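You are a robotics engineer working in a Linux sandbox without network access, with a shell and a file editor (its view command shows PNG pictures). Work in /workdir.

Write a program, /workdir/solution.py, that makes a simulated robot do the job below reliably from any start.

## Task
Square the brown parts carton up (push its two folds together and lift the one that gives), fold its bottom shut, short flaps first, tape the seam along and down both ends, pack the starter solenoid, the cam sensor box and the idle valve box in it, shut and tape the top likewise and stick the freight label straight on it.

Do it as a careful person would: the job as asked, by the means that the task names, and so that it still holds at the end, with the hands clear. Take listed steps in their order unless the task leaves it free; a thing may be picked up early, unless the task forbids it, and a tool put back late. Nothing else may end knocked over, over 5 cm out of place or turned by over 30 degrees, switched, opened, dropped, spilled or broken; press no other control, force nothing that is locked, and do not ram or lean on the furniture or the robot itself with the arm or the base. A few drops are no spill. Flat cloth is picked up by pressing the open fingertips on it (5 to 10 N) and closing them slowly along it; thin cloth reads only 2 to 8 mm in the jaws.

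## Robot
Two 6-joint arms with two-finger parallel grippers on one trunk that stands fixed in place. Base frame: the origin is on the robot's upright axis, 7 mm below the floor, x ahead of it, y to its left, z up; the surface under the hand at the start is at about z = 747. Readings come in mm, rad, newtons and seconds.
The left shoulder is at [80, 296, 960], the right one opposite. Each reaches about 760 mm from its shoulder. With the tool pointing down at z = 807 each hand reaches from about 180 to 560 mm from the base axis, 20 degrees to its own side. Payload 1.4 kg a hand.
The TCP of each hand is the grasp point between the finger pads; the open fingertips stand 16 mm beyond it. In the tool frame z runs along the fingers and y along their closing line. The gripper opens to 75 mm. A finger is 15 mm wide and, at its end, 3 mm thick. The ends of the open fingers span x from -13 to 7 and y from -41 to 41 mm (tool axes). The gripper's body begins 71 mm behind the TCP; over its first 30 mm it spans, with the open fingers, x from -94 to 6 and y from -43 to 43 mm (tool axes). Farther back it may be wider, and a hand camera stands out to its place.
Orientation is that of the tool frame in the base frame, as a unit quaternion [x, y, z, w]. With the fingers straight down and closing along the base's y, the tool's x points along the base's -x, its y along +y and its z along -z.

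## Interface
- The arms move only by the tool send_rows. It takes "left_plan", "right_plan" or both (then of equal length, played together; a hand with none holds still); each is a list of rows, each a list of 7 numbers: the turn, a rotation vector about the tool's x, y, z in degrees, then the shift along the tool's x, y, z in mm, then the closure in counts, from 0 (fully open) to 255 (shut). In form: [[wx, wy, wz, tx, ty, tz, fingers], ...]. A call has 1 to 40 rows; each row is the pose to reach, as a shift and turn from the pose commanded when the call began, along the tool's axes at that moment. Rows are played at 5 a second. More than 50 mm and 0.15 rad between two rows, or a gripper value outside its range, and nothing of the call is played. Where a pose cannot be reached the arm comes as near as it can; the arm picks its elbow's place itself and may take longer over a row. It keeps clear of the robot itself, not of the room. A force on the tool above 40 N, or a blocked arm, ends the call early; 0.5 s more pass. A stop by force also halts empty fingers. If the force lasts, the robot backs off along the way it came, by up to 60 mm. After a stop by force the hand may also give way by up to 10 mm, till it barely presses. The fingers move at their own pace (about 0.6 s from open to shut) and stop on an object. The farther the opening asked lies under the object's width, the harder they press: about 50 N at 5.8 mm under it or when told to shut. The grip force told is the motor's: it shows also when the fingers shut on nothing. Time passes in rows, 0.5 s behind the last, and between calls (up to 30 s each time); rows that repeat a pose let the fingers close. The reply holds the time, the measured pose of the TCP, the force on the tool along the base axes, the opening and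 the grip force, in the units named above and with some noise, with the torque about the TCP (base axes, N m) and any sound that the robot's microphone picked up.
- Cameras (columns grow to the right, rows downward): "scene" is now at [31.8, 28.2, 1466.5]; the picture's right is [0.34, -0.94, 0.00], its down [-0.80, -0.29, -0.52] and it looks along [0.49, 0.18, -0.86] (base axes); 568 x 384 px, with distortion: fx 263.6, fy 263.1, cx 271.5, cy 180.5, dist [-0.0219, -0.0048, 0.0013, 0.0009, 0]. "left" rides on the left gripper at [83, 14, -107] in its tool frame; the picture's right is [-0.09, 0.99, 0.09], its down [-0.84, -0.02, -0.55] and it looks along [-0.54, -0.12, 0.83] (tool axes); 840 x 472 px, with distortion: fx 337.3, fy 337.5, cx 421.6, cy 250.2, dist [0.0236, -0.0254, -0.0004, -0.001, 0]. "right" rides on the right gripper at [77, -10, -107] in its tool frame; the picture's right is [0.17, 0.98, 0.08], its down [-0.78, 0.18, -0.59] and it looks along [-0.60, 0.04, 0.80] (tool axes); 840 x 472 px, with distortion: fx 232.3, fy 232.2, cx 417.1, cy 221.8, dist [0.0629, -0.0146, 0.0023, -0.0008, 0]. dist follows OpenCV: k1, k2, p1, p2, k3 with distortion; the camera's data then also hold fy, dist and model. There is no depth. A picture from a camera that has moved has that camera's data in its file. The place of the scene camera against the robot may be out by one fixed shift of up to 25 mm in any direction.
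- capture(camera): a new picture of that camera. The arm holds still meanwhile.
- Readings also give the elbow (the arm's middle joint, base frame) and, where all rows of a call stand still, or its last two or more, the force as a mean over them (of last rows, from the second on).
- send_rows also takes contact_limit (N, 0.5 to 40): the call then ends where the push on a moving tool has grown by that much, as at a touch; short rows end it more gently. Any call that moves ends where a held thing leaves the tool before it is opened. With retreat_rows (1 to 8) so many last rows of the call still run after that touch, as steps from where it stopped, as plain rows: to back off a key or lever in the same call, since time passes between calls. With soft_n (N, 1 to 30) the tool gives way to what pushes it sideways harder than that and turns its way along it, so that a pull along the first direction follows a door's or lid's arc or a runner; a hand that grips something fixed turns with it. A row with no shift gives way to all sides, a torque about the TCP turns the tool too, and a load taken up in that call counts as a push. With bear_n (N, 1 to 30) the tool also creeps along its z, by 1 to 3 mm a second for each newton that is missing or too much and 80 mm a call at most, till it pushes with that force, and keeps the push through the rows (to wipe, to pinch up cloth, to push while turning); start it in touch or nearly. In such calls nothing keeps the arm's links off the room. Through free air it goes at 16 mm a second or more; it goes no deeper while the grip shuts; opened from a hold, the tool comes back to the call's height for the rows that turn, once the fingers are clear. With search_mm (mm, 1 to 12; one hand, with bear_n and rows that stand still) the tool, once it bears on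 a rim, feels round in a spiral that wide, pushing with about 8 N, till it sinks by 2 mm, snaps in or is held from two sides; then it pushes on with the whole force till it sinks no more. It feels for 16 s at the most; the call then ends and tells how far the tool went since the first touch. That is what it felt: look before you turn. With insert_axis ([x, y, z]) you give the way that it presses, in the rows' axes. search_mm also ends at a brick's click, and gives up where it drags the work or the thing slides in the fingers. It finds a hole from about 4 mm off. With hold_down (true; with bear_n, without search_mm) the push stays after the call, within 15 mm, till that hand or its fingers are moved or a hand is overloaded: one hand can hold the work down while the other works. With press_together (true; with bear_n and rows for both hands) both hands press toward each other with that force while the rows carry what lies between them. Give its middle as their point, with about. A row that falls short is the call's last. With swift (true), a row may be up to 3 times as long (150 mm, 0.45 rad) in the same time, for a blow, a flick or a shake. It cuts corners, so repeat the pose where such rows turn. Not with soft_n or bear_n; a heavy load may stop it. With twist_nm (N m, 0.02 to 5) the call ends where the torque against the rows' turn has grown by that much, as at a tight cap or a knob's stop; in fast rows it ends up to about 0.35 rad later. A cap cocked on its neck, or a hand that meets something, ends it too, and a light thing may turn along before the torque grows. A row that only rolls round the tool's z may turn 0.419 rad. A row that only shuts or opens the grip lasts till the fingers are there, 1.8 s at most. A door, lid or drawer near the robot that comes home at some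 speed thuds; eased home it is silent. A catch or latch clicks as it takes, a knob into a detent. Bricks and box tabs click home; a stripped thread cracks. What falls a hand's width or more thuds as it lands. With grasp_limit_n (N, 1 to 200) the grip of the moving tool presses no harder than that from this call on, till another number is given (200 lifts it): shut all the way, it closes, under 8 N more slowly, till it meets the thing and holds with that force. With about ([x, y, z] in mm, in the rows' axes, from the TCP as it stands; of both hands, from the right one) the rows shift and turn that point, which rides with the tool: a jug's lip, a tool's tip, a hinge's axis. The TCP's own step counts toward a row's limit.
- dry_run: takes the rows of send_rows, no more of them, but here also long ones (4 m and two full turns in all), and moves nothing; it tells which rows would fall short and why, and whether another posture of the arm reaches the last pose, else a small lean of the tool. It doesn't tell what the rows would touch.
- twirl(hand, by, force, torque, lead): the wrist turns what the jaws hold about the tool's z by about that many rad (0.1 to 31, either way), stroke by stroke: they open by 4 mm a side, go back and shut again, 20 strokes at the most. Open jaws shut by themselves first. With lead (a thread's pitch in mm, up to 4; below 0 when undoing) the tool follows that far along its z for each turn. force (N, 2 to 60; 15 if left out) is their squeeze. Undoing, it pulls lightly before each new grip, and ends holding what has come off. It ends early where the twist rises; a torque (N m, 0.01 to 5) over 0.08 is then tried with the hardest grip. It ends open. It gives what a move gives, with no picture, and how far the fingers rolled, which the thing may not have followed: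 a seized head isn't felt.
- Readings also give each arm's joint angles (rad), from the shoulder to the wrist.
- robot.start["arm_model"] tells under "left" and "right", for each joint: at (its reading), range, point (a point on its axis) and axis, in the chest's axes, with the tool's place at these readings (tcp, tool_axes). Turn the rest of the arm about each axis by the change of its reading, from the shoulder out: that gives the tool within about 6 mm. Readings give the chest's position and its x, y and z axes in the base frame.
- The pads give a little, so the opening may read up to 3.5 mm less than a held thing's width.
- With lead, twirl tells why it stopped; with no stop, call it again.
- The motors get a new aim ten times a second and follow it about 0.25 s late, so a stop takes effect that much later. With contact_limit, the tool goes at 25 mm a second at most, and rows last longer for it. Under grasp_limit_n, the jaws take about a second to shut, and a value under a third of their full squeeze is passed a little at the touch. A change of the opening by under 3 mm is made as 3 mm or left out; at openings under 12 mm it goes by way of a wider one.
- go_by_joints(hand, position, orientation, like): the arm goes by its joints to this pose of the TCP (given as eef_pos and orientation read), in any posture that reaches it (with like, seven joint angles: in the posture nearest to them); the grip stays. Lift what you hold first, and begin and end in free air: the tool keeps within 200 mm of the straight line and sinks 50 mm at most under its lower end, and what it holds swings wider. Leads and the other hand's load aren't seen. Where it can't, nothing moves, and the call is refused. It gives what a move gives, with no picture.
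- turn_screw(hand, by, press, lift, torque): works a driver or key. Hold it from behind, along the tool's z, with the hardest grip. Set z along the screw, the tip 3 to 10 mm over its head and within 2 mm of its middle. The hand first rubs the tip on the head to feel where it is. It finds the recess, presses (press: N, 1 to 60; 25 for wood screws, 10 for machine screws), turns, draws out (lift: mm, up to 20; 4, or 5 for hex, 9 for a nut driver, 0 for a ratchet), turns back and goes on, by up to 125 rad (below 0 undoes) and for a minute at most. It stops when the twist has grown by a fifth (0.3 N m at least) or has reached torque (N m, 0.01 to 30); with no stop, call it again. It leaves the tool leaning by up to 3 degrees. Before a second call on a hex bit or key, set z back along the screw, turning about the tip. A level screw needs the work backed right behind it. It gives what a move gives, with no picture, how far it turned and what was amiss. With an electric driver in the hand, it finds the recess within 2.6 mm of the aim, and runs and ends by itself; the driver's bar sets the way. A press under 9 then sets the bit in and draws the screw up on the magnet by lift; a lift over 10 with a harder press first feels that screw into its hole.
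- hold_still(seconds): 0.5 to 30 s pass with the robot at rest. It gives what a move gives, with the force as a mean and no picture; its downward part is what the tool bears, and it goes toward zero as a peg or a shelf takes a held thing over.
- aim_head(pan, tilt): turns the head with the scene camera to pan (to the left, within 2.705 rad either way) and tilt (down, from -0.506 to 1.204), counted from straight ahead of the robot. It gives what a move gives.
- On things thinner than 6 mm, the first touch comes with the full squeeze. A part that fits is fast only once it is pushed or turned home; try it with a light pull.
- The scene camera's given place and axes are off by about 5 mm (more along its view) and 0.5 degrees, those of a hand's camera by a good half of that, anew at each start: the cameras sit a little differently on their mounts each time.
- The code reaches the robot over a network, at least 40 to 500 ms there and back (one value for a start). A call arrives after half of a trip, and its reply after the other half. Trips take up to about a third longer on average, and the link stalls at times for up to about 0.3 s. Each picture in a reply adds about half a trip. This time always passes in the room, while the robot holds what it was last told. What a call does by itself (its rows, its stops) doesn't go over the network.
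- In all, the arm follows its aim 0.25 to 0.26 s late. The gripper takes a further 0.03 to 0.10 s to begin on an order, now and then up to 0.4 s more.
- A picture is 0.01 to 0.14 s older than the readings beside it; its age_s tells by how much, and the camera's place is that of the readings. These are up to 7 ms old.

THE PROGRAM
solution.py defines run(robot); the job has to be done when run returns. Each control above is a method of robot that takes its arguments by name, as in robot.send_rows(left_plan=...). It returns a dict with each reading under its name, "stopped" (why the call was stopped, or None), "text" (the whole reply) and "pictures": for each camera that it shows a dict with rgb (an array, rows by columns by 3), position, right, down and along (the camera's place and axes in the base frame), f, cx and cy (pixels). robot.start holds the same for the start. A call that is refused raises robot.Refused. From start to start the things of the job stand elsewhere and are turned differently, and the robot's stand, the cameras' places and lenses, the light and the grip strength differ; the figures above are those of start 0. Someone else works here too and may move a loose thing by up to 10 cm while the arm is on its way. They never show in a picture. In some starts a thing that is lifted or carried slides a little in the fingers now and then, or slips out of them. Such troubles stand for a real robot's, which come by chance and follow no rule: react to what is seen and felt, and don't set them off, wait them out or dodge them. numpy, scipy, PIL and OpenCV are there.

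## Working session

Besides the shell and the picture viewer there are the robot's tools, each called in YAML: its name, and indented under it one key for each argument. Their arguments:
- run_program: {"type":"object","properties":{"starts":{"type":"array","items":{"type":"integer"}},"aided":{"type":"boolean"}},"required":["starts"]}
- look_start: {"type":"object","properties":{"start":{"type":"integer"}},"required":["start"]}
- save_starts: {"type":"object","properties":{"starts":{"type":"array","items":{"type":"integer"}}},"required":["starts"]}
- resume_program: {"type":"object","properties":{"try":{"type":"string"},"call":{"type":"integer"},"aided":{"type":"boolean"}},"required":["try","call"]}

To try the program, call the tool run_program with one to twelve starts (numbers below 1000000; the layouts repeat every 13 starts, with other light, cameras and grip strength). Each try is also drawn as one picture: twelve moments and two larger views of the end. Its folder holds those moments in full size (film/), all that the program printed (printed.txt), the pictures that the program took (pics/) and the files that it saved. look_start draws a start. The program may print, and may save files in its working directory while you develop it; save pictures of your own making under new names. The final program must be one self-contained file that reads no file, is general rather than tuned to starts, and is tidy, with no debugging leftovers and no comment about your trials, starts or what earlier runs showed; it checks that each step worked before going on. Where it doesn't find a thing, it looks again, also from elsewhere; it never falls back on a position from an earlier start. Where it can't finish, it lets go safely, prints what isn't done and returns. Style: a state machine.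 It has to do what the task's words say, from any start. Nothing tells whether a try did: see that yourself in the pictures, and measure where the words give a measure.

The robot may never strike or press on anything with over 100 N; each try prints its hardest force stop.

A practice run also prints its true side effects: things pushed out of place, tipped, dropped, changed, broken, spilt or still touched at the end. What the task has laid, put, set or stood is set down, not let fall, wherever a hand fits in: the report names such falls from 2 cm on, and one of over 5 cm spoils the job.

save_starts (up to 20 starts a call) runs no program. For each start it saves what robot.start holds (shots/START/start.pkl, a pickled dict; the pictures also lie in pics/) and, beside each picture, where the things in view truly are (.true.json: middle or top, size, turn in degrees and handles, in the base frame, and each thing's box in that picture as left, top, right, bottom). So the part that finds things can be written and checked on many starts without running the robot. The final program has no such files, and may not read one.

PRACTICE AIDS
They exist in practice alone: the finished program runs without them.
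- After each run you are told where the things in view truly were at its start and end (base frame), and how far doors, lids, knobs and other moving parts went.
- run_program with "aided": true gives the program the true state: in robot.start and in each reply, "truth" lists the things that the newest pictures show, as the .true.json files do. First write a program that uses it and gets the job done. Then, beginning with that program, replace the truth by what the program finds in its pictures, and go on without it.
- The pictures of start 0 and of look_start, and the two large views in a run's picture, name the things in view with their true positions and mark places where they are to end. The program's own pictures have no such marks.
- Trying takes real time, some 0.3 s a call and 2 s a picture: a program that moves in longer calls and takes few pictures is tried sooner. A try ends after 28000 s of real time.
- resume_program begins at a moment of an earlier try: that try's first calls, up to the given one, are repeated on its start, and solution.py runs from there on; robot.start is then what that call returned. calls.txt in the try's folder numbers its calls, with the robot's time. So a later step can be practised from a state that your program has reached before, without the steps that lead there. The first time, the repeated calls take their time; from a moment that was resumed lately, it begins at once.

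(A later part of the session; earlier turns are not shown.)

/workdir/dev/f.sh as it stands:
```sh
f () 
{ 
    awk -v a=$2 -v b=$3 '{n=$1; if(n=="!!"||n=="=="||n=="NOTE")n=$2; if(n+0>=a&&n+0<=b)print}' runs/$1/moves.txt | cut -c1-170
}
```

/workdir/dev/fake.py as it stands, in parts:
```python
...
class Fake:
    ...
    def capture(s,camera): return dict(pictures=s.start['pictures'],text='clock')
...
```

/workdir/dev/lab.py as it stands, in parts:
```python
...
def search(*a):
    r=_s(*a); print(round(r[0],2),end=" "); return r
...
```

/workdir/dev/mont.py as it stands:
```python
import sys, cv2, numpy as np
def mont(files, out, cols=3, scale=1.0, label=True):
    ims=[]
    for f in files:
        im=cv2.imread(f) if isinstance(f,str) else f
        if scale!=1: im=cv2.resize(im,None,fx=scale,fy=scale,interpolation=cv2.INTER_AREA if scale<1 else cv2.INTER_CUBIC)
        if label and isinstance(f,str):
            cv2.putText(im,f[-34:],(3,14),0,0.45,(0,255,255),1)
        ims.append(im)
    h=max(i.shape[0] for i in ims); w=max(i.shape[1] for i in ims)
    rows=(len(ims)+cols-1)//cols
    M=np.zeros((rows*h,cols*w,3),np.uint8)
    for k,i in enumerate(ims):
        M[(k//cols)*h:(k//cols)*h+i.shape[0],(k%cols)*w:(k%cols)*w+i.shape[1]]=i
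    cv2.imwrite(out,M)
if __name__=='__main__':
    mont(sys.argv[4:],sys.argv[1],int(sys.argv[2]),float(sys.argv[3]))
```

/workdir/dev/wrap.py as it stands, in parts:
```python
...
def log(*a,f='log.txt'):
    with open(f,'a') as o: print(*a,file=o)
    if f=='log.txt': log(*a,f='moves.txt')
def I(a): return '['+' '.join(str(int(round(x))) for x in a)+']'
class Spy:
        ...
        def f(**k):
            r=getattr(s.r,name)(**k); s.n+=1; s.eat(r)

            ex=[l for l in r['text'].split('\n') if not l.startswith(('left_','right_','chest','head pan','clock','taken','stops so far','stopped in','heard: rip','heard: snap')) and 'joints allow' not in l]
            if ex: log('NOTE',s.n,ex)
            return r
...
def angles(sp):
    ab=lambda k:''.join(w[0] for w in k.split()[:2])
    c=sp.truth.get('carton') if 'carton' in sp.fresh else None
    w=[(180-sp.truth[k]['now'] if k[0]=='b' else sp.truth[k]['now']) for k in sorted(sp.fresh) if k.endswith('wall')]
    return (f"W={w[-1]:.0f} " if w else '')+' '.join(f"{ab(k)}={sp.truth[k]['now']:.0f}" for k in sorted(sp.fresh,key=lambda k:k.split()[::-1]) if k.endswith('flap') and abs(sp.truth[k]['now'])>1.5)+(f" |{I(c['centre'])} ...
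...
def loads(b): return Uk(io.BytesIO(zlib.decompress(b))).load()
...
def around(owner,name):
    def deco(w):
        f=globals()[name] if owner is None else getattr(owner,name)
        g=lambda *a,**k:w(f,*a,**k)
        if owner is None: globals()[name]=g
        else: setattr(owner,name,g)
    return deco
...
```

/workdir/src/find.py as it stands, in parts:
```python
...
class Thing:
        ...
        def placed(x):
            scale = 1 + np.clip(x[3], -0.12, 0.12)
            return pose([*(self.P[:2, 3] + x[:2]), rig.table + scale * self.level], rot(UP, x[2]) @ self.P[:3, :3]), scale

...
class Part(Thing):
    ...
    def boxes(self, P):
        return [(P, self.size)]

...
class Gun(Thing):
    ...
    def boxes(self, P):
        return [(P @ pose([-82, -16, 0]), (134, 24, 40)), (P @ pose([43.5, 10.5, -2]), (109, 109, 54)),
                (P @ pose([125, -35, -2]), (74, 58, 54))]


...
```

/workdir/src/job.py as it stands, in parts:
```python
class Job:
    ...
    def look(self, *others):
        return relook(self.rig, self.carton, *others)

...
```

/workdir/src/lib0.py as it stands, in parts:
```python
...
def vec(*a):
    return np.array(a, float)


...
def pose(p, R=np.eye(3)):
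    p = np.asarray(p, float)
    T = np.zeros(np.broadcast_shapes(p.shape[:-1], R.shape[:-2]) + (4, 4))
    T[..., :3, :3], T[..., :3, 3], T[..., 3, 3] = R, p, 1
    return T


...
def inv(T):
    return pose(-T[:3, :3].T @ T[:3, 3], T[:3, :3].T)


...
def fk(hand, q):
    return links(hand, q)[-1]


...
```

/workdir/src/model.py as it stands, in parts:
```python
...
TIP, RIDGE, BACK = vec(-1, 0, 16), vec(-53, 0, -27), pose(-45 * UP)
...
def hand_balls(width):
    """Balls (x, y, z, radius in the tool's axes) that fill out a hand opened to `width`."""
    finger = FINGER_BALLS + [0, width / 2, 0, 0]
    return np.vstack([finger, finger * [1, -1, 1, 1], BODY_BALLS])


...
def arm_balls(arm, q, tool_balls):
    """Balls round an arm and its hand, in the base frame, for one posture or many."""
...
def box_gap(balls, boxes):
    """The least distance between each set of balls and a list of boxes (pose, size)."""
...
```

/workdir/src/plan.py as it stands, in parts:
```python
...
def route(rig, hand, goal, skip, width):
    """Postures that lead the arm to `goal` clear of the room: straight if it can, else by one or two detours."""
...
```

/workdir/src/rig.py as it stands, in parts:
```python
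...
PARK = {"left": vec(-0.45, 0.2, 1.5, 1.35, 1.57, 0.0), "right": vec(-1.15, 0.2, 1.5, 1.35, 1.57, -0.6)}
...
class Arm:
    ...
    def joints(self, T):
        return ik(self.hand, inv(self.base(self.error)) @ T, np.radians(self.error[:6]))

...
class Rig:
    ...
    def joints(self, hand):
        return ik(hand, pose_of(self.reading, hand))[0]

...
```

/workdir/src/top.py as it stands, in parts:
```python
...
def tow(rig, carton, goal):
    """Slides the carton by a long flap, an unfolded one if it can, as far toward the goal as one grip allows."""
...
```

```bash
cd /workdir && . dev/f.sh; echo 133; f 120_start133 368 392; echo 130; f 120_start130 250 280 | grep -v "withdraw\|travel<park"
```

```text
133
  368 press_shut<fold_long l[448 -127 868] d[0 4 3] r[2 0 1] F[-1 1 15] o0.0
  369 press_shut<fold_long l[467 -110 964] d[0 -2 -6] r[0 0 0] F[0 0 0] o0.0
  370 travel<park l[332 431 1006] d[2 -2 0] r[0 0 0] F[1 0 1] o0.0
371  seen 0 [476 -131 -41] d [1 0 0] 90 [86 0 86 47] [97] |  |[530 -66 799] y-41 t90
371 bend -1 1
  372 travel<reach_for_carton l[316 -101 933] d[-1 1 3] r[0 0 0] F[0 1 0] o40.0
  374 pinch<bend l[349 -130 925] d[-1 0 3] r[0 0 0] F[-2 0 1] o40.0
  375 pinch<bend l[350 -130 925] d[0 1 3] r[0 0 0] F[0 1 0] o2.7
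  376 bend<fold_long l[391 -84 885] d[0 2 -2] r[0 1 0] F[-2 3 5] o2.7
  377 bend<fold_long l[375 -103 914] d[0 1 3] r[-1 0 0] F[2 -1 2] o2.6
  378 unpinch<bend l[375 -103 914] d[0 1 3] r[-1 0 0] F[0 0 -1] o19.6
  379 unpinch<bend l[344 -71 915] d[-1 0 -2] r[0 0 0] F[1 0 -1] o19.6
  380 travel<park l[326 430 1007] d[-3 -2 1] r[0 0 0] F[-1 -1 0] o19.6
381  seen 0 [480 -135 -39] d [4 -4 2] 90 [86 29 86 47] [78 78] |  |[532 -69 799] y-40 t90
381 press_shut -1 1
  382 travel<reach_for_carton r[465 -159 963] d[2 0 -1] r[0 0 0] F[2 0 0] o0.0
!! 384 a move ended early, stopped in row 15 (right hand): the force on the tool passed its limit at 40 N (the readin @ check_arrival<press_shut<fold_long<fold_top_long
  384 press_shut<fold_long r[498 -125 881] d[0 0 0] r[0 0 0] F[0 -1 4] o0.0
== 384 fold_top_long 1 985 s cpu 86
  385 withdraw<step l[327 430 1007] d[0 0 0] r[0 0 0] F[0 0 0] o19.6 r[498 -125 881] d[0 0 0] r[0 0 0] F[1 0 2] o0.0
  387 withdraw<step r[504 -125 885] d[6 0 5] r[0 -1 0] F[2 0 4] o19.7
  388 back_off<withdraw r[478 -150 951] d[-4 -1 -16] r[-1 3 -1] F[-1 0 -1] o20.1
  389 travel<park r[157 -583 1018] d[-7 6 16] r[-2 3 -1] F[0 2 0] o20.1
391  seen 0 [479 -135 -39] d [-1 0 0] 90 [86 38 86 47] [75 75] |  |[532 -70 799] y-40 t90
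391 press_shut -1 3
  392 travel<reach_for_carton l[483 -128 951] d[1 2 2] r[0 0 0] F[0 0 1] o0.0
130
252  seen 0 [405 -70 -4] d [5 1 2] 90 [0 0 0 0] [18 28] |  |[409 3 799] y-5 t90
== 253 pack 0 604 s cpu 51
253 put_in [1 0 0]
  254 travel<fetch l[323 253 862] d[1 1 -1] r[0 0 0] F[0 0 0] o71.1
!! 255 the starter solenoid is no longer where it was @ confirm<fetch<put_in<pack
255  confirm starter solenoid [323 251 -47] [323 251 -47] 1.03 0 T[343 258 771 -37 0]
== 255 pack 1 614 s cpu 54
260  locate starter solenoid [322 252 -47] 1.03 0.84 T[343 258 771 -37 0]
260  seen 0 [405 -70 -4] d [0 0 0] 90 [0 0 0 0] [26] |  |[409 3 799] y-5 t90
260 put_in [1 0 0]
  261 travel<fetch l[322 253 863] d[0 1 0] r[0 0 0] F[0 0 0] o71.0
!! 262 the starter solenoid is no longer where it was @ confirm<fetch<put_in<pack
262  confirm starter solenoid [322 252 -47] [322 252 -47] 1.03 0 T[343 258 771 -37 0]
== 262 pack 2 632 s cpu 60
267  locate starter solenoid [324 251 -49] 1.01 0.85 T[343 258 771 -37 0]
267  seen 0 [405 -70 -4] d [1 0 0] 90 [0 0 0 0] [72] |  |[409 3 799] y-5 t90
267 put_in [1 0 0]
  268 travel<fetch l[322 253 862] d[-1 1 0] r[0 0 0] F[1 1 1] o71.0
!! 269 the starter solenoid is no longer where it was @ confirm<fetch<put_in<pack
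269  confirm starter solenoid [324 251 -49] [324 251 -49] 1.01 0 T[343 258 771 -37 0]
== 269 pack 3 647 s cpu 64
274  locate starter solenoid [323 250 -49] 1.02 0.84 T[343 258 771 -37 0]
274  seen 0 [405 -70 -4] d [0 0 0] 90 [0 0 0 0] [71] |  |[409 3 799] y-5 t90
274 put_in [1 0 0]
  275 travel<fetch l[324 252 863] d[1 2 1] r[0 0 0] F[1 1 0] o71.0
276  confirm starter solenoid [323 250 -49] [329 265 -41] 0.92 0 T[343 258 771 -37 0]
  277 descend<fetch l[329 265 777] d[1 -1 2] r[0 0 0] F[-1 0 1] o71.0
  278 fetch<put_in l[330 267 776] d[2 1 1] r[0 0 0] F[-2 0 2] o44.7
  279 fetch<put_in l[326 266 823] d[-3 0 -2] r[0 1 0] F[3 1 -6] o44.7
  280 travel<put_in l[435 -93 977] d[-1 1 -2] r[0 1 0] F[2 -2 -4] o44.7
```

```bash
cd /workdir && echo 129; awk '$1>=385&&$1<=470||$2==434' runs/120_start129/log.txt | cut -c1-120; . dev/f.sh; echo 132; f 120_start132 296 318
```

```text
129
394  seen 0 [521 -108 -63] d [21 17 -23] 90 [86 0 86 32] [69] |  |[599 -70 798] y-63 t90
394  place settle [500 -125 -40] 16
394 tow [500 -125 -40]
404  seen 0 [515 -113 -57] d [15 12 -17] 90 [86 0 86 29] [95] |  |[588 -68 798] y-58 t90
404  place settle [500 -125 -40] 16
404 tow [500 -125 -40]
414  seen 0 [515 -111 -56] d [15 14 -16] 90 [86 0 86 28] [95] |  |[588 -66 798] y-57 t90
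414  place settle [500 -125 -40] 16
414 tow [500 -125 -40]
424  seen 0 [519 -106 -58] d [19 19 -18] 90 [86 0 86 27] [72] |  |[594 -63 798] y-60 t90
424  place settle [500 -125 -40] 16
424 tow [500 -125 -40]
434  seen 0 [515 -109 -54] d [15 16 -14] 90 [86 0 86 27] [73] |  |[590 -61 798] y-58 t90
!! 434 the carton does not come to where the hands can work on it @ settle<ready_for_tape<fold_long<fold_top_long
== 434 fold_top_long 1 1265 s cpu 232
436  seen 0 [517 -106 -57] d [2 2 -3] 90 [86 0 86 27] [97] |  |[590 -61 798] y-58 t90
436  place settle [500 -125 -40] 16
436 tow [500 -125 -40]
446  seen 0 [520 -104 -57] d [20 21 -17] 90 [86 0 86 27] [93] |  |[594 -60 798] y-59 t90
446  place settle [500 -125 -40] 16
446 tow [500 -125 -40]
456  seen 0 [504 -117 -46] d [4 8 -6] 90 [86 0 86 28] [100] |  |[566 -60 798] y-47 t90
456  place settle [500 -125 -40] 16
456 tow [500 -125 -40]
466  seen 0 [493 -128 -38] d [-7 -3 2] 90 [86 0 86 25] [95] |  |[547 -63 798] y-40 t90
466  place settle [500 -125 -40] 16
466 press_shut -1 3
132
  296 fetch<restage l[595 16 821] d[0 0 -4] r[0 0 0] F[0 0 -1] o44.6
  297 travel<restage l[492 120 814] d[2 0 -1] r[0 0 0] F[3 -1 -2] o44.6
  298 restage<pack l[491 120 778] d[1 0 3] r[0 0 0] F[-2 0 -1] o44.6
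  299 let_go<restage l[489 120 774] d[-1 0 -1] r[0 0 0] F[0 0 1] o44.3
  300 let_go<restage l[488 120 774] d[-2 0 -1] r[0 0 0] F[0 0 2] o74.4
  301 restage<pack l[489 120 831] d[-1 0 -3] r[0 0 0] F[1 0 -1] o74.4
301 put_in [7 0 0]
  302 travel<fetch l[489 127 869] d[0 0 3] r[0 0 0] F[-1 1 0] o70.4
303  confirm cam sensor box [490 120 -81] [487 120 -82] 1.01 1.0 T[490 126 766 99 0]
  304 descend<fetch l[487 127 785] d[1 0 3] r[0 0 0] F[0 0 0] o70.4
  305 fetch<put_in l[487 127 782] d[1 0 1] r[0 0 0] F[1 -1 2] o44.0
  306 fetch<put_in l[486 127 829] d[-1 0 -3] r[0 0 0] F[1 0 -2] o44.0
  307 travel<put_in l[510 -103 980] d[1 -1 5] r[0 -1 0] F[1 1 -2] o44.0
  308 put_in<pack l[499 -94 813] d[16 -8 24] r[-3 -4 1] F[1 0 0] o44.0
  309 put_in<pack l[509 -103 972] d[0 -1 -3] r[0 0 0] F[0 1 -1] o44.0
!! 309 the cam sensor box does not go down into the carton @ put_in<pack<step<run
== 309 pack 1 790 s cpu 93
  310 withdraw<step l[509 -103 972] d[0 -1 -3] r[0 0 0] F[0 0 -1] o44.0 r[166 -577 1005] d[1 1 0] r[0 0 0] F[0 1 0] o0.0
  311 travel<withdraw l[488 128 828] d[2 1 1] r[0 0 1] F[2 0 -2] o44.0
  312 withdraw<step l[489 127 794] d[2 0 13] r[0 -1 1] F[0 0 2] o44.0
  313 withdraw<step l[489 126 789] d[3 -1 8] r[0 -1 0] F[-1 0 1] o63.9
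  314 back_off<withdraw l[484 147 876] d[-2 1 -4] r[0 0 0] F[0 -1 0] o63.9
  315 travel<park l[329 426 1007] d[2 0 -1] r[0 0 0] F[1 0 1] o63.9
316  locate cam sensor box [490 121 -79] 0.96 0.57 T[493 122 766 99 0]
316  seen 0 [467 -72 -37] d [33 26 -18] 90 [0 0 0 0] [45] |  |[520 -3 799] y-37 t90
316  place settle [395 -95 -5] 18
316 tow [395 -95 -5]
  317 travel<reach_for_carton l[489 18 952] d[1 3 2] r[0 0 1] F[-3 1 -1] o40.0
```

```bash
cd /workdir && . dev/f.sh; f 120_start129 350 424 | grep -v "travel<park\|travel<reach\|unpinch"; sed -n '/^class Thing/,/^class Gun/p' src/find.py
```

```text
353  seen 0 [505 -99 -70] d [1 0 0] 90 [62 0 26 0] [95 95] |  |[587 -71 798] y-71 t90
353 push_down -1 2
  356 push_down<fold_top_short l[475 -34 847] d[-1 5 5] r[1 0 0] F[-1 0 5] o0.0
  357 push_down<fold_top_short l[469 -26 960] d[-1 -1 -4] r[0 0 0] F[-1 0 0] o0.0
359  seen 0 [505 -99 -70] d [1 0 -1] 90 [62 0 62 0] [96 95] |  |[587 -71 798] y-71 t90
359 latch
  362 pinch<latch l[549 19 922] d[-1 0 2] r[0 0 0] F[-1 1 1] o40.0
  363 pinch<latch l[550 21 921] d[0 2 1] r[0 0 0] F[-1 0 1] o2.5
  364 travel<latch r[484 -48 951] d[-1 -1 1] r[0 0 0] F[2 -1 0] o0.0
  365 latch<fold_top_short r[481 -42 865] d[-3 5 5] r[1 0 1] F[0 1 3] o0.0
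  366 latch<fold_top_short l[514 8 908] d[2 1 1] r[0 1 0] F[1 -1 0] o2.5
  367 latch<fold_top_short r[483 -47 949] d[-2 1 -1] r[0 0 0] F[0 0 0] o0.0
  369 latch<fold_top_short l[492 0 882] d[1 1 0] r[0 1 0] F[-2 1 3] o2.5
  370 latch<fold_top_short l[513 8 908] d[0 1 0] r[0 -1 0] F[-2 2 2] o2.5
374  seen 0 [502 -99 -69] d [-4 0 1] 90 [86 0 86 32] [95 92] |  |[584 -70 798] y-70 t90
== 374 fold_top_long 0 1084 s cpu 182
374  place settle [500 -125 -40] 16
374 tow [500 -125 -40]
  377 pinch<tow l[424 -127 919] d[-1 2 1] r[0 0 0] F[-1 1 0] o39.6
  378 pinch<tow l[427 -128 920] d[2 0 2] r[0 0 0] F[0 2 1] o2.8
  379 tow<settle l[437 -196 921] d[-10 -9 3] r[-1 1 -2] F[-1 1 0] o2.8
  380 tow<settle l[436 -197 921] d[-1 -1 0] r[0 0 0] F[0 0 1] o2.8
384  seen 0 [521 -111 -63] d [21 14 -23] 90 [86 0 86 32] [71] |  |[599 -74 798] y-64 t90
384  place settle [500 -125 -40] 16
384 tow [500 -125 -40]
  387 pinch<tow l[448 -148 919] d[0 1 1] r[0 0 0] F[0 0 0] o39.8
  388 pinch<tow l[449 -148 921] d[1 1 2] r[0 0 0] F[0 0 0] o2.8
  389 tow<settle l[437 -194 921] d[-10 -7 3] r[-1 1 -2] F[-1 2 0] o2.8
  390 tow<settle l[438 -195 922] d[1 0 1] r[0 0 0] F[3 -3 0] o2.8
394  seen 0 [521 -108 -63] d [21 17 -23] 90 [86 0 86 32] [69] |  |[599 -70 798] y-63 t90
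394  place settle [500 -125 -40] 16
394 tow [500 -125 -40]
  397 pinch<tow l[447 -144 919] d[-2 1 1] r[0 0 0] F[-2 4 -1] o39.8
  398 pinch<tow l[450 -145 920] d[1 1 2] r[0 0 0] F[0 0 0] o2.8
  399 tow<settle l[437 -195 920] d[-10 -8 2] r[-1 1 -1] F[-2 2 0] o2.8
  400 tow<settle l[437 -196 921] d[0 0 0] r[0 0 0] F[-1 -1 0] o2.8
404  seen 0 [515 -113 -57] d [15 12 -17] 90 [86 0 86 29] [95] |  |[588 -68 798] y-58 t90
404  place settle [500 -125 -40] 16
404 tow [500 -125 -40]
  407 pinch<tow l[446 -157 920] d[0 1 2] r[0 0 0] F[-2 2 0] o39.8
  408 pinch<tow l[447 -156 921] d[0 1 3] r[0 0 0] F[0 0 1] o2.8
  409 tow<settle l[438 -195 921] d[-9 -7 3] r[-1 1 -1] F[-2 3 0] o2.8
  410 tow<settle l[438 -195 921] d[0 0 0] r[0 0 0] F[1 0 1] o2.8
414  seen 0 [515 -111 -56] d [15 14 -16] 90 [86 0 86 28] [95] |  |[588 -66 798] y-57 t90
414  place settle [500 -125 -40] 16
414 tow [500 -125 -40]
  417 pinch<tow l[446 -156 920] d[0 0 1] r[0 0 0] F[0 0 -1] o39.8
  418 pinch<tow l[448 -156 921] d[1 0 3] r[0 0 0] F[0 1 0] o2.8
  419 tow<settle l[438 -194 921] d[-9 -6 3] r[-1 1 -1] F[-2 2 0] o2.8
  420 tow<settle l[439 -193 921] d[0 0 0] r[0 0 0] F[0 0 0] o2.8
424  seen 0 [519 -106 -58] d [19 19 -18] 90 [86 0 86 27] [72] |  |[594 -63 798] y-60 t90
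424  place settle [500 -125 -40] 16
424 tow [500 -125 -40]
class Thing:
    """Something on the bench: its pose P, `level` above the bench, and its scale against the nominal size.

    Each kind tells its colour, its solids of that colour, the marks that find it and the boxes that it fills."""
    area, yaws, least, stretch, overhang = (190, 760, -300, 520), range(0, 360, 10), 0.8, 1e-3, 400
    hand, middle = "left", np.zeros(3)

    def __init__(self, name, colour, level):
        self.name, self.colour, self.level = name, colour, level
        self.P, self.scale, self.plainness, self.lost = None, 1.0, 1.0, True

    def paint(self, shades):
        return likeness(shades, self.colour)

    def shape(self, P, scale):
        return [apply(P, scale * solid) for solid in self.solids]

    def presence(self, view, likely):
        """How much of the thing's place shows its colour; NaN if the place is hidden."""
        inside = likely[silhouette(view, self.shape(self.P, self.scale)) > 0]
        return np.nanmean(inside) if np.isfinite(inside).sum() > 0.3 * len(inside) else np.nan

    def guess(self, rig, view, shades, hidden):
        """The score of the likeliest place on the bench, its x, y and yaw, and the map of the thing's colour."""
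        own = np.where(hidden | off_bench(rig, view, self.overhang), 0, self.paint(shades)).astype(np.float32)
        dark, bare = (np.where(hidden, blank, image).astype(np.float32)
                      for image, blank in ((darkness(shades), 0), (bareness(shades), 0.6)))
        return *search(view, rig.table, self.area, self.yaws, self.marks(own, dark, bare)), own

    def locate(self, rig, view, shades, hidden):
        """Looks for the thing all over the bench, but not at the hidden pixels. False if it is not there."""
        score, (x, y, yaw), own = self.guess(rig, view, shades, hidden)
        if score < self.least:
            return False
        self.P = pose([x, y, rig.table + self.scale * self.level], rot(UP, yaw))
        own[hidden] = np.nan
        self.fit(rig, view, shades, own, 0.3, (5, 3, 2))
        self.plainness, self.lost = self.presence(view, own), False
        self.lay(rig, self.P)
        return True

    def lay(self, rig, P):
        self.P, rig.things[self.name], rig.room[self.name] = P, self, self.boxes(P)

    def hold(self, rig, hand, G):
        """Notes that a hand has taken the thing off the bench, with the tool at G in the thing's axes."""
        rig.room.pop(self.name, None)
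        rig.arms[hand].take(moved(inv(G), self.balls()), self.weight, apply(inv(G), self.middle), self.P @ G)

    def confirm(self, rig, camera):
        """Takes a last look before the thing is gripped, and corrects its pose by that."""
        view = rig.look(camera)
        shades = against_bench(view, rig.table, *self.P[:2, 3], 170)
        own = np.where(hidden_by_arms(rig, view), np.nan, self.paint(shades)).astype(np.float32)
        fits = self.fit(rig, view, shades, own, 0.55, (5, 3, 2) if camera == "scene" else (16, 9, 5, 2.5))
        self.lay(rig, self.P)
        self.lost = self.presence(view, own) < (0.35 if fits else 0.6) * self.plainness
        if self.lost:
            raise Failed(f"the {self.name} is no longer where it was")

    def fit(self, rig, view, shades, own, least, reaches):
        """Sets the thing where the picture shows its outline, if at least that share of the outline fits."""
        def placed(x):
            scale = 1 + np.clip(x[3], -0.12, 0.12)
            return pose([*(self.P[:2, 3] + x[:2]), rig.table + scale * self.level], rot(UP, x[2]) @ self.P[:3, :3]), scale

        x, share = self.match(view, shades, own, placed, [vec(0, 0, yaw, 0) for yaw in self.turns], reaches)
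        if share >= least:
            self.P, self.scale = placed(x)
        return share >= least

    def match(self, view, shades, own, placed, starts, reaches):
        return max((fit_outline([(view, own)], lambda x: self.shape(*placed(x)), start, (10, 10, 12, self.stretch), reaches)
                    for start in starts), key=lambda fit: fit[1], default=(None, 0))


class Part(Thing):
    """A thing to pack, with the squeeze that it takes, about what it weighs and how deep it is gripped."""
    stretch, turns, overhang = 0.04, (0, -25, 25, 55, 90, -55), 60

    def __init__(self, name, colour, size, squeeze, weight, bite):
        super().__init__(name, colour, size[2] / 2)
        self.nominal, self.squeeze, self.weight, self.bite = vec(*size), squeeze, weight, bite
        self.solids = box_edges([(np.eye(4), self.nominal)])

    @property
    def size(self):
        return self.scale * self.nominal

    @property
    def crown(self):
        return (self.size[2] / 2 - 1) * UP

    @property
    def gape(self):
        return min(self.size[1] + 24, 75)

    def marks(self, own, dark, bare):
        length, width, height = self.nominal
        around = rim(0, 0, height / 2, length + 50, width + 50)
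        return [(own, 1, patch(0, 0, height / 2, length - 10, width - 10)), (own, -0.5, around), (bare, 0.5, around)]

    def boxes(self, P):
        return [(P, self.size)]

    def balls(self):
        return outline_balls(self.boxes(np.eye(4)), 0.0)

    def grasp(self, along, tilt, lean=0.0, deeper=0.0):
        place = np.multiply.outer(along, X) + np.multiply.outer((self.size[2] / 2 - self.bite) * (1 - deeper), UP)
        return pose(place, rot(X, lean) @ rot(Y, tilt) @ frame(-UP, -Y))


class Solenoid(Part):
    """A brass can between a dark flange and a black cap; x points toward the cap, and P keeps the fingers off the flange."""
    turns, least, overhang = range(0, 360, 30), 1.2, -5

    def __init__(self):
        super().__init__("starter solenoid", BRASS, (98, 46, 46), 30, 4.5, 20)
        self.solids = [drum_edges(pose(-6 * X) @ turn(Y, 90), 22, 50)]

    def match(self, view, shades, own, placed, starts, reaches):
        drums = ((-44, 7, 16, -0.3), (-6, 22, 50, 1), (25, 20, 12, -1))
        pieces = [(drum_edges(pose(x * X) @ turn(Y, 90), radius, length)[:48, 0], tone) for x, radius, length, tone in drums]
        pieces.append((CORNERS * (5, 50, 46) - 33.5 * X, -1))

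        def drawn(x):
            P, scale = placed(x)
            eye = apply(inv(P), view.T[:3, 3])[0]
            return [(apply(P, scale * points), tone)
                    for points, tone in sorted(pieces, key=lambda piece: -np.abs(piece[0][:, 0] - eye).min())]

        x, edges = fit_drawing(view, shades, own, apply(self.P, CORNERS * (130, 130, 50)), drawn, starts, (7, 7, 14, 0.02))
        return x, 1.6 * edges

    def marks(self, own, dark, bare):
        around = rim(-6, 0, 23, 130, 84)
        return [(own, 1, patch(-6, 0, 23, 40, 36, 10)), (dark, 0.4, patch(27, 0, 23, 0, 30, 8)),
                (dark, 0.15, patch(-38, 0, 23, 0, 44, 11)), (own, -0.3, around), (bare, 0.6, around)]


class Gun(Thing):
```

```bash
cd /workdir && . dev/f.sh; f 120_start129 436 466 | grep -v "travel<park\|travel<reach\|unpinch"; cat > dev/tows.py <<'E'
import re,glob,sys
import numpy as np
for r in sys.argv[1:]:
  for D in sorted(glob.glob(f'runs/{r}_start*')):
    M=open(D+'/moves.txt').read(); out=[]
    for m in re.finditer(r'^== \d+ (\w+)|^(\d+) tow \[([-\d ]*)\].*?pinch<tow (\w)\[([-\d ]*)\].*?tow<settle \w\[([-\d ]*)\].*?seen \w \[([-\d ]*)\] d \[([-\d ]*)\]',M,re.S|re.M):
        if m[1]: st=m[1]; continue
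        a,b,d=(np.array(m[k].split(),float) for k in (5,6,8))
        out.append(f"{''.join(w[0] for w in st.split('_'))}:{m[4]}{np.linalg.norm(a-b):.0f}/{np.linalg.norm(d[:2]):.0f},{d[2]:.0f}")
    print(D[5:].replace('_start',':'),' '.join(out))
E
python3 dev/tows.py 108 120
```

```text
436  seen 0 [517 -106 -57] d [2 2 -3] 90 [86 0 86 27] [97] |  |[590 -61 798] y-58 t90
436  place settle [500 -125 -40] 16
436 tow [500 -125 -40]
  439 pinch<tow l[447 -150 920] d[-1 1 2] r[0 0 0] F[-1 2 0] o39.8
  440 pinch<tow l[448 -149 920] d[0 2 2] r[0 0 0] F[0 1 0] o2.8
  441 tow<settle l[439 -193 921] d[-9 -5 3] r[-1 1 0] F[-3 1 -1] o2.8
  442 tow<settle l[439 -193 921] d[0 0 0] r[0 0 0] F[0 2 1] o2.8
446  seen 0 [520 -104 -57] d [20 21 -17] 90 [86 0 86 27] [93] |  |[594 -60 798] y-59 t90
446  place settle [500 -125 -40] 16
446 tow [500 -125 -40]
  449 pinch<tow l[450 -148 919] d[-1 1 1] r[0 0 0] F[-1 0 0] o39.8
  450 pinch<tow l[451 -148 920] d[0 1 2] r[0 -1 0] F[0 1 -1] o2.8
  451 tow<settle l[440 -192 921] d[-7 -4 3] r[-1 1 0] F[-2 3 0] o2.8
  452 tow<settle l[442 -192 921] d[1 0 0] r[0 0 0] F[-1 0 0] o2.8
456  seen 0 [504 -117 -46] d [4 8 -6] 90 [86 0 86 28] [100] |  |[566 -60 798] y-47 t90
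456  place settle [500 -125 -40] 16
456 tow [500 -125 -40]
  459 pinch<tow l[444 -175 921] d[-1 -1 3] r[0 0 0] F[0 1 0] o39.8
  460 pinch<tow l[446 -174 921] d[0 0 3] r[0 -1 0] F[-1 1 0] o2.8
  461 tow<settle l[443 -192 921] d[-5 -4 3] r[-1 1 0] F[0 2 0] o2.8
  462 tow<settle l[443 -191 921] d[1 1 0] r[0 0 0] F[-1 1 0] o2.8
466  seen 0 [493 -128 -38] d [-7 -3 2] 90 [86 0 86 25] [95] |  |[547 -63 798] y-40 t90
466  place settle [500 -125 -40] 16
466 press_shut -1 3
108:110 fts:r44/16,3 ftl:l61/54,-18 ftl:l62/6,2
108:111 p:l70/3,0 fts:l67/7,5 ftl:l67/1,0 ftl:l61/3,1
108:112 p:l37/2,0 fts:l189/15,4 ftl:l65/7,1
108:113 fts:l58/8,5 ftl:l103/1,0
108:114 
108:115 fts:l48/4,5 fts:l4/5,4 fts:l4/7,5 fts:l9/4,5 ftl:l92/1,-1 ftl:l19/2,-1 ftl:l1/2,-1 ftl:l2/2,-1
108:116 
108:117 fts:l68/5,3 fts:l1/5,5 fts:l3/3,3 ftl:l46/1,-2 ftl:l26/7,2
108:118 fts:l30/9,7 ftl:l81/87,-38 ftl:l106/5,1
108:119 fts:l6/1,3 ftl:l40/11,0
108:120 fts:l5/6,4 ftl:l62/10,0
108:121 fts:l180/16,6 ftl:l76/4,-1 ftl:l36/9,2
120:122 fts:l32/1,5 fts:l1/6,2 ftl:l113/3,0 ftl:l54/0,0
120:123 fts:l33/8,6 fts:l8/3,2 ftl:l90/6,0
120:124 fts:l62/13,7 ftl:l68/47,-12 ftl:l53/2,2
120:125 fts:l157/9,4 ftl:l66/11,-13 ftl:l30/13,-10 ftl:l29/17,-9 ftl:l30/4,1
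120:126 fts:l170/13,4 fts:l16/2,1 ftl:l23/3,-1
120:127 fts:l22/11,5 ftl:l65/2,0
120:128 fts:l54/3,4 fts:l4/4,4 fts:l5/6,6 fts:l9/6,6 fts:l8/2,4 ftl:l64/2,-1 ftl:l57/5,-1
120:129 fts:l212/19,5 ftl:l70/25,-23 ftl:l47/27,-23 ftl:l52/19,-17 ftl:l39/21,-16 ftl:l39/27,-18 ftl:l47/22,-14 ftl:l44/29,-17 ftl:l45/9,-6 ftl:l17/8,2
120:130 fts:l60/4,5 fts:l3/2,5 fts:l3/4,5 ftl:l47/5,-1
120:131 fts:l81/21,4 ftl:l68/0,0
120:132 p:l117/9,-1 fts:l51/33,-4 ftl:l87/8,2
120:133 fts:l2/5,5 ftl:l58/7,0
```

```bash
cd /workdir && . dev/f.sh; f 120_start129 385 394; cat > /tmp/t.py <<'E'
exec(open('/workdir/dev/pre.py').read())
def test(D,n):
    job=loads(open(f'runs/{D}/ck_{n:03d}.pkl','rb').read())['job']; rig=job.rig; c=job.carton
    import re
    g=re.search(rf'^{n} tow \[(.*)\]',open(f'runs/{D}/log.txt').read(),re.M)[1]
    goal=c.placed(*map(float,g.split()))
    rec={}
    def pinch_(rig,hand,T): rec['h']=hand; rec['G']=inv(c.K)@T
    globals()['pinch']=pinch_; globals()['unpinch']=lambda *a:None; rig.move=lambda *a,**k:None
    tow(rig,c,goal); h,G=rec['h'],rec['G']; arm=rig.arms[h]
    T=c.K@G@BACK; print(D,n,h,I(G[:3,3]),'z',G[:3,2].round(2),'x',G[:3,0].round(2))
    q=arm.joints(pose(vec(-9,-7,3))@T)[0]; arm.command=fk(h,q); arm.lead=np.zeros(6)
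    rig.joints=lambda hand,q=q: q if hand==h else PARK[hand]
    way=route(rig,h,PARK[h],(),40)
    Q=np.concatenate([np.linspace(a,b,60) for a,b in zip([q]+way,way)])
    B=arm_balls(arm,Q,hand_balls(40))
    print(len(way),'model',I(box_gap(B,c.boxes())[:40:2]),'true',I(box_gap(B,c.boxes(pose(vec(-9,-7,0))@c.K))[:40:2]))
test('120_start129',384); test('120_start129',446)
E
python3 /tmp/t.py
```

```text
  385 travel<reach_for_carton l[433 -118 950] d[1 0 3] r[0 0 0] F[-3 2 -1] o39.8
  387 pinch<tow l[448 -148 919] d[0 1 1] r[0 0 0] F[0 0 0] o39.8
  388 pinch<tow l[449 -148 921] d[1 1 2] r[0 0 0] F[0 0 0] o2.8
  389 tow<settle l[437 -194 921] d[-10 -7 3] r[-1 1 -2] F[-1 2 0] o2.8
  390 tow<settle l[438 -195 922] d[1 0 1] r[0 0 0] F[3 -3 0] o2.8
  391 unpinch<tow l[437 -195 921] d[0 -1 0] r[0 0 0] F[0 -1 0] o39.8
  392 unpinch<tow l[412 -171 947] d[0 0 -3] r[0 0 0] F[-1 0 -2] o39.8
  393 travel<park l[331 430 1005] d[2 0 -1] r[0 0 0] F[-1 0 -1] o39.8
394  seen 0 [521 -108 -63] d [21 17 -23] 90 [86 0 86 32] [69] |  |[599 -70 798] y-63 t90
394  place settle [500 -125 -40] 16
394 tow [500 -125 -40]
120_start129 384 left [0 82 -116] z [0.8 0.  0.6] x [-0.6 -0.   0.8]
1 model [10 7 23 31 21 24 24 41 60 80 99 119 139 158 178 197 216 235 254 273] true [18 9 32 25 23 21 30 49 70 90 109 128 147 167 186 205 224 243 261 280]
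120_start129 446 left [0 82 -116] z [ 0.8 -0.   0.6] x [-0.6  0.   0.8]
1 model [10 7 23 34 18 25 19 34 54 74 94 114 135 156 176 196 216 235 254 273] true [18 9 32 25 18 19 24 43 64 84 104 124 144 164 185 205 224 243 261 280]
```

```bash
cd /workdir && cat > /tmp/m.py <<'E'
def main(job):
    @around(Rig,'play')
    def _(f,rig,*a,**k):
        r=f(rig,*a,**k)
        for cam in ('scene','left'):
            p=rig.robot.capture(camera=cam); cv2.imwrite(f'm_{SPY.n}_{cam}.png',p['pictures'][cam]['rgb'][...,::-1]); log('   ',cam,angles(SPY),f='moves.txt')
        return r
    tow(job.rig,job.carton,job.carton.placed(500,-125,-40)); job.look()
E
./mk runs/120_start129/ck_384.pkl /tmp/m.py
```

```text
(no output)
```

resume_program:
  try: "120_start129"
  call: 384
  aided: true

```text
start 129: the program ran to its end; ended at 1120 s after 4 calls; force stops 0; side effects: none; picture: runs/121_start129/film.png
truly, at the start (base frame, mm): brown parts carton middle [414.0, -91.0, 748.0], turned -92.0 degrees; starter solenoid middle [389.0, 261.0, 768.0], turned 132.0 degrees; brown parts carton inside top [370.0, -90.0, 829.0], turned -92.0 degrees; cam sensor box middle [354.0, 73.0, 765.0], turned -13.0 degrees; idle valve box middle [506.0, 108.0, 770.0], turned 21.0 degrees; freight label middle [529.0, 262.0, 821.0], turned -101.0 degrees; brown parts carton front bottom flap middle [323.0, -88.0, 748.0], turned to 0.0 degrees (shut 90.0, open 0.0); brown parts carton left bottom flap middle [328.0, -53.0, 754.0], turned to 0.0 degrees (shut 90.0, open 0.0); brown parts carton back bottom flap middle [317.0, -248.0, 757.0], turned to 0.0 degrees (shut 90.0, open 0.0); brown parts carton left wall middle [416.0, -56.0, 754.0], turned to 2.0 degrees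 (shut 90.0, open 0.0); brown parts carton back wall middle [408.0, -251.0, 757.0], turned to 178.0 degrees (shut 90.0, open 0.0); label feeder middle [554.0, 257.0, 783.0], turned -101.0 degrees; brown parts carton front top flap middle [506.0, -95.0, 748.0], turned to 0.0 degrees (shut 90.0, open 0.0); brown parts carton left top flap middle [503.0, -60.0, 754.0], turned to 0.0 degrees (shut 90.0, open 0.0); brown parts carton back top flap middle [500.0, -255.0, 757.0], turned to 0.0 degrees (shut 90.0, open 0.0)
truly, at the end (base frame, mm): brown parts carton middle [599.0, -74.0, 798.0], turned -64.0 degrees; starter solenoid middle [512.0, -185.0, 775.0], turned 117.0 degrees; cam sensor box middle [574.0, -153.0, 772.0], turned -66.0 degrees; brown parts carton back top flap middle [456.0, -151.0, 890.0], turned to 0.7 degrees (shut 90.0, open 0.0); brown parts carton left top flap middle [495.0, -44.0, 846.0], turned to 88.3 degrees (shut 90.0, open 0.0); brown parts carton back wall middle [455.0, -152.0, 798.0], turned to 92.4 degrees (shut 90.0, open 0.0); brown parts carton front top flap middle [582.0, -82.0, 885.0], turned to 29.0 degrees (shut 90.0, open 0.0); brown parts carton right top flap middle [560.0, -182.0, 852.0], turned to 80.6 degrees (shut 90.0, open 0.0); brown parts carton left wall middle [476.0, -8.0, 798.0], turned to 87.6 degrees (shut 90.0, open 0.0); brown parts carton back bottom flap middle [492.0, -134.0, 748.0], turned to 90.0 degrees (shut 90.0, open 0.0); brown parts carton right wall middle [579.0, -217.0, 798.0], turned to 87.6 degrees (shut 90.0, open 0.0); brown parts carton right bottom flap middle [560.0, -182.0, 751.0], turned to 89.7 degrees (shut 90.0, open 0.0); leaflet middle [757.0, -74.0, 879.0], turned -92.0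 degrees; red tape gun middle [448.0, -568.0, 775.0], turned 33.0 degrees; label feeder middle [554.0, 257.0, 783.0], turned -101.0 degrees
truly, parts that move: brown parts carton front bottom flap turns from 90 (shut) to 0 (open) degrees: 0 at the start, 0 to 90.3 on the way, 90 at the end; brown parts carton left bottom flap turns from 90 (shut) to 0 (open) degrees: 0 at the start, -5.5 to 158.1 on the way, 89.7 at the end; brown parts carton back bottom flap turns from 90 (shut) to 0 (open) degrees: 0 at the start, -3.3 to 90.3 on the way, 90 at the end; brown parts carton left wall turns from 90 (shut) to 0 (open) degrees: 2 at the start, 2 to 135 on the way, 87.6 at the end; brown parts carton back wall turns from 90 (shut) to 0 (open) degrees: 178 at the start, 45 to 178 on the way, 92.4 at the end; brown parts carton front top flap turns from 90 (shut) to 0 (open) degrees: 0 at the start, -2.1 to 62.7 on the way, 29 at the end; brown parts carton left top flap turns from 90 (shut) to 0 (open) degrees: 0 at the start, -0.6 to 112 on the way, 88.3 at the end; brown parts carton back top flap turns from 90 (shut) to 0 (open) degrees: 0 at the start, -0.8 to 6.8 on the way, 0.7 at the end
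```

```bash
cd /workdir && cat runs/121_start129/moves.txt | cut -c1-150; ls runs/121_start129/m_*
```

```text
384 tow [500 -125 -40]
  385 travel<reach_for_carton l[433 -118 950] d[1 0 3] r[0 0 0] F[-1 1 0] o39.8
    scene W=88 bb=90 fb=90 lb=90 ft=29 lt=88 rt=81 |[599 -74 798] y-64 t90
    left W=88 bb=90 fb=90 lb=90 ft=29 lt=88 rt=81 |[599 -74 798] y-64 t90
CRASH reach_for_carton:fresh = (likely > 0.75) & (rig.card_seen < 0.25) & near & ~covered(rig < pinch:reach_for_carton(rig, hand, T @ BACK, closure(40
END 388 fold_top_long 1119 s cpu 2
runs/121_start129/m_386_scene.png
runs/121_start129/m_387_left.png
```

```bash
cd /workdir && sed -i 's/^def main(job):/def main(job):\n    job.look()/' /tmp/m.py && ./mk runs/120_start129/ck_384.pkl /tmp/m.py
```

```text
(no output)
```

resume_program:
  try: "120_start129"
  call: 384
  aided: true

```text
start 129: the program ran to its end; ended at 1143 s after 27 calls; force stops 0; side effects: none; picture: runs/122_start129/film.png
truly, at the start (base frame, mm): brown parts carton middle [414.0, -91.0, 748.0], turned -92.0 degrees; starter solenoid middle [389.0, 261.0, 768.0], turned 132.0 degrees; brown parts carton inside top [370.0, -90.0, 829.0], turned -92.0 degrees; cam sensor box middle [354.0, 73.0, 765.0], turned -13.0 degrees; idle valve box middle [506.0, 108.0, 770.0], turned 21.0 degrees; freight label middle [529.0, 262.0, 821.0], turned -101.0 degrees; brown parts carton front bottom flap middle [323.0, -88.0, 748.0], turned to 0.0 degrees (shut 90.0, open 0.0); brown parts carton left bottom flap middle [328.0, -53.0, 754.0], turned to 0.0 degrees (shut 90.0, open 0.0); brown parts carton back bottom flap middle [317.0, -248.0, 757.0], turned to 0.0 degrees (shut 90.0, open 0.0); brown parts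 carton left wall middle [416.0, -56.0, 754.0], turned to 2.0 degrees (shut 90.0, open 0.0); brown parts carton back wall middle [408.0, -251.0, 757.0], turned to 178.0 degrees (shut 90.0, open 0.0); label feeder middle [554.0, 257.0, 783.0], turned -101.0 degrees; brown parts carton front top flap middle [506.0, -95.0, 748.0], turned to 0.0 degrees (shut 90.0, open 0.0); brown parts carton left top flap middle [503.0, -60.0, 754.0], turned to 0.0 degrees (shut 90.0, open 0.0); brown parts carton back top flap middle [500.0, -255.0, 757.0], turned to 0.0 degrees (shut 90.0, open 0.0)
truly, at the end (base frame, mm): brown parts carton middle [604.0, -72.0, 798.0], turned -65.0 degrees; cam sensor box middle [577.0, -151.0, 772.0], turned -68.0 degrees; freight label middle [529.0, 262.0, 821.0], turned -101.0 degrees; label feeder middle [554.0, 257.0, 783.0], turned -101.0 degrees; red tape gun middle [448.0, -568.0, 775.0], turned 33.0 degrees
truly, parts that move: brown parts carton front bottom flap turns from 90 (shut) to 0 (open) degrees: 0 at the start, 0 to 90 on the way, 90 at the end; brown parts carton left bottom flap turns from 90 (shut) to 0 (open) degrees: 0 at the start, 0 to 0 on the way, 0 at the end; brown parts carton back bottom flap turns from 90 (shut) to 0 (open) degrees: 0 at the start, 0 to 90 on the way, 90 at the end; brown parts carton left wall turns from 90 (shut) to 0 (open) degrees: 2 at the start, 2 to 87.6 on the way, 87.6 at the end; brown parts carton back wall turns from 90 (shut) to 0 (open) degrees: 178 at the start, 92.4 to 178 on the way, 92.4 at the end; brown parts carton front top flap turns from 90 (shut) to 0 (open) degrees: 0 at the start, 0 to 29 on the way, 28.7 at the end; brown parts carton left top flap turns from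 90 (shut) to 0 (open) degrees: 0 at the start, 0 to 88.3 on the way, 88.3 at the end; brown parts carton back top flap turns from 90 (shut) to 0 (open) degrees: 0 at the start, -0.8 to 0.9 on the way, 0.8 at the end
```

```bash
cd /workdir && grep -v "  left" runs/122_start129/moves.txt | cut -c1-150; ls runs/122_start129/ | grep m_
```

```text
385  seen 0 [521 -111 -63] d [0 0 -1] 90 [86 0 86 32] [93] |  |[599 -74 798] y-64 t90
385 tow [500 -125 -40]
  386 travel<reach_for_carton l[434 -117 949] d[2 0 2] r[0 0 0] F[-1 1 0] o39.8
    scene W=88 bb=90 fb=90 ft=29 lt=88 rt=81 |[599 -74 798] y-64 t90
  390 pinch<tow l[448 -147 920] d[0 1 2] r[0 0 0] F[-2 1 -1] o39.8
    scene W=88 bb=90 rb=90 ft=29 lt=88 rt=81 |[599 -74 798] y-64 t90
  393 pinch<tow l[449 -146 921] d[1 1 3] r[0 0 0] F[0 1 0] o2.8
    scene W=88 bb=90 rb=90 ft=29 lt=88 rt=81 |[598 -73 798] y-63 t90
  396 tow<main l[437 -195 921] d[-10 -7 3] r[-1 1 -2] F[-2 2 0] o2.8
    scene W=88 bb=90 rb=90 ft=29 lt=88 rt=80 |[547 -76 798] y-42 t90
  399 tow<main l[437 -195 921] d[-1 0 0] r[0 0 0] F[0 0 0] o2.8
    scene W=88 bb=90 rb=90 ft=29 lt=88 rt=80 |[547 -76 798] y-42 t90
  402 unpinch<tow l[437 -195 922] d[0 0 0] r[0 0 0] F[0 0 0] o39.8
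    scene W=88 bb=90 rb=90 ft=29 lt=88 rt=80 |[547 -76 798] y-42 t90
  405 unpinch<tow l[412 -171 947] d[1 0 -3] r[0 0 0] F[1 -2 0] o39.8
    scene W=88 bb=90 rb=90 ft=29 lt=88 rt=80 |[547 -76 798] y-42 t90
  408 travel<park l[331 430 1005] d[2 0 -1] r[0 0 0] F[-2 -1 -1] o39.8
    scene  |[604 -72 798] y-65 t90
411  seen 0 [524 -108 -65] d [24 17 -25] 90 [86 0 86 32] [68] |  |[604 -72 798] y-65 t90
m_387_scene.png
m_388_left.png
m_391_scene.png
m_392_left.png
m_394_scene.png
m_395_left.png
m_397_scene.png
m_398_left.png
m_400_scene.png
m_401_left.png
m_403_scene.png
m_404_left.png
m_406_scene.png
m_407_left.png
m_409_scene.png
m_410_left.png
```

```bash
cd /workdir && sed -n '1,125p' src/rig.py; sed -n '/    def swing/,$p' src/rig.py; sed -n '/^def reach_for_carton/,$p' src/find.py; grep -n "route(" src/*.py
```

```text
class Failed(Exception):
    """A step of the job cannot be finished."""


class Slipped(Failed):
    """What the fingers held has left them."""


OPEN, SHUT = 0, 255
STIFFNESS = vec(80, 80, 80, 10, 10, 10)
PARK = {"left": vec(-0.45, 0.2, 1.5, 1.35, 1.57, 0.0), "right": vec(-1.15, 0.2, 1.5, 1.35, 1.57, -0.6)}


def closure(width):
    return 255 * (1 - min(max(width, 0.0), 75.0) / 75.0)


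def apart(A, B):
    """How far two poses lie apart in mm, a turn counting as its arc at a third of a metre."""
    return max(np.linalg.norm(A[:3, 3] - B[:3, 3]), 330 * np.linalg.norm(rotvec(A[:3, :3].T @ B[:3, :3])))


def tip_at(point, R, tip=(0, 0, 16)):
    """The tool pose that puts a point of the tool, by default the fingertips, at `point`."""
    return pose(point - R @ np.asarray(tip, float), R)


def pushing(T, force, at=None):
    arm = np.zeros(3) if at is None else (at - T[:3, 3]) / 1000
    return T, np.r_[force, np.cross(arm, force)]


class Arm:
    """One arm: its calibration (joint offsets, base and camera mount) and its last command."""

    def __init__(self, hand, start):
        self.hand = hand
        self.error = np.zeros(18)
        self.command = pose_of(start, hand)
        self.mount = inv(self.command) @ View(start["pictures"][hand]).T
        self.grip, self.adrift, self.shunned = OPEN, False, ()
        self.load = np.zeros(6)
        self.lead = np.zeros(6)
        self.take()

    def take(self, balls=np.zeros((0, 4)), weight=0.0, middle=np.zeros(3), seat=None):
        """Notes what the hand holds: balls round it, its weight and its centre of mass, all in the tool's axes,
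        and a pose of the tool at which it can be set down."""
        self.held, self.weight, self.middle, self.seat = balls, weight, middle, seat

    def lead_for(self, q, load=np.zeros(6)):
        """How far the soft joints' command has to lead for the hand to bear what it holds and to exert `load`."""
        torque = (torques(self.hand, q, load[:3], moment=load[3:])
                  + torques(self.hand, q, self.weight * UP, apply(fk(self.hand, q), self.middle)))
        return np.clip(q + torque / STIFFNESS, JOINT_LO, JOINT_HI) - q

    def base(self, error):
        foot = pose([60, 300 * SIDE[self.hand], SHOULDER_Z - 40])
        return foot @ small_pose(error[6:12]) @ inv(foot)

    def tool(self, q, error=None):
        error = self.error if error is None else error
        return self.base(error) @ fk(self.hand, q + np.radians(error[:6]))

    def camera(self, q, error=None):
        error = self.error if error is None else error
        return self.tool(q, error) @ self.mount @ small_pose(error[12:])

    def joints(self, T):
        return ik(self.hand, inv(self.base(self.error)) @ T, np.radians(self.error[:6]))

    def aim(self):
        return self.tool(ik(self.hand, self.command)[0] - self.lead)

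    def shun(self, T):
        """Notes a pose that the hand did not get to, so that later plans keep away from it."""
        self.shunned += (self.joints(T)[0],)


class Rig:
    """Moves both arms in calibrated coordinates, takes calibrated pictures and keeps what is known of the room."""

    def __init__(self, robot):
        self.robot = robot
        self.reading = robot.start
        self.arms = {h: Arm(h, robot.start) for h in HANDS}
        self.scene_error = np.zeros(6)
        self.table = 742.0
        self.outline = self.card_seen = None
        self.room, self.things, self.heard = {}, {}, []

    def joints(self, hand):
        return ik(hand, pose_of(self.reading, hand))[0]

    def tool(self, hand):
        return self.arms[hand].tool(self.joints(hand))

    def aim(self, hand):
        return self.arms[hand].aim()

    def opening(self, hand):
        return self.reading[hand + "_opening"]

    def margin(self, hand, T):
        return self.arms[hand].joints(T)[1]

    def raw_view(self, camera):
        return View(self.robot.capture(camera=camera)["pictures"][camera])

    def scene_pose(self, T, error):
        return pose(T[:3, 3] + error[:3], small_pose(error)[:3, :3] @ T[:3, :3])

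    def look(self, camera="scene"):
        view = self.raw_view(camera)
        if camera == "scene":
            view.T = self.scene_pose(view.T, self.scene_error)
        else:
            arm = self.arms[camera]
            view.T = arm.camera(ik(camera, view.T @ inv(arm.mount))[0])
        return view

    def in_short_rows(self, paths):
        rows = [{h: ik(h, self.arms[h].command)[0] for h in paths}]
        for goal in zip(*paths.values()):
            last, goal = rows[-1], dict(zip(paths, goal))
    def swing(self, rest=1, grips=None, step=44.0, **goals):
        """Joint-space moves through the joint readings or tool poses given for each hand."""
        paths = {}
        for hand, way in goals.items():
            arm = self.arms[hand]
            last, paths[hand] = ik(hand, arm.command)[0], []
            for goal in [way] if isinstance(way, np.ndarray) else way:
                if goal.ndim == 2:
                    goal, margin = arm.joints(goal)
                    if margin < -0.03:
                        raise Failed(f"a pose is out of the {hand} hand's reach")
                arm.load, arm.lead = np.zeros(6), arm.lead_for(goal)
                goal = goal + arm.lead
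                probe = [fk(hand, q) for q in np.linspace(last, goal, 13)]
                rate = max(apart(a, b) for a, b in zip(probe, probe[1:]))
                paths[hand] += list(np.linspace(last, goal, max(1, math.ceil(12 * rate / step)) + 1)[1:])
                last = goal
        count = max(map(len, paths.values())) + rest
        self.play({h: p + p[-1:] * (count - len(p)) for h, p in paths.items()}, grips)

    def anchor(self, hand):
        """Rows count from the last command, which a stop leaves unknown; this commands a known pose again."""
        arm = self.arms[hand]
        with suppress(self.robot.Refused):
            self.reading = self.robot.go_by_joints(hand=hand, position=arm.command[:3, 3].tolist(),
                                                   orientation=Rot.from_matrix(arm.command[:3, :3]).as_quat().tolist())
            arm.adrift = False

    def grip(self, rows=4, options=None, **grips):
        paths = {h: [ik(h, self.arms[h].command)[0]] * rows for h in grips}
        self.play(paths, grips, **(options or {}))
def reach_for_carton(rig, hand, T, grip):
    """Takes a hand to a pose by the carton, and makes sure that the carton has stayed where it was meanwhile."""
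    travel(rig, hand, T, grip, rest=0)
    view, likely = card_map(rig, *survey(rig))
    near = cv2.dilate(covered(rig, view, ["carton"]).astype(np.uint8), np.ones((41, 41))) > 0
    fresh = (likely > 0.75) & (rig.card_seen < 0.25) & near & ~covered(rig, view, ["carton"])
    if cv2.erode(fresh.astype(np.uint8), np.ones((3, 3))).sum() > 40:
        raise Failed("the carton is no longer where it was")
src/plan.py:53:def route(rig, hand, goal, skip, width):
src/plan.py:98:    way = route(rig, hand, goal, skip, 75 * (1 - grip / 255))
```

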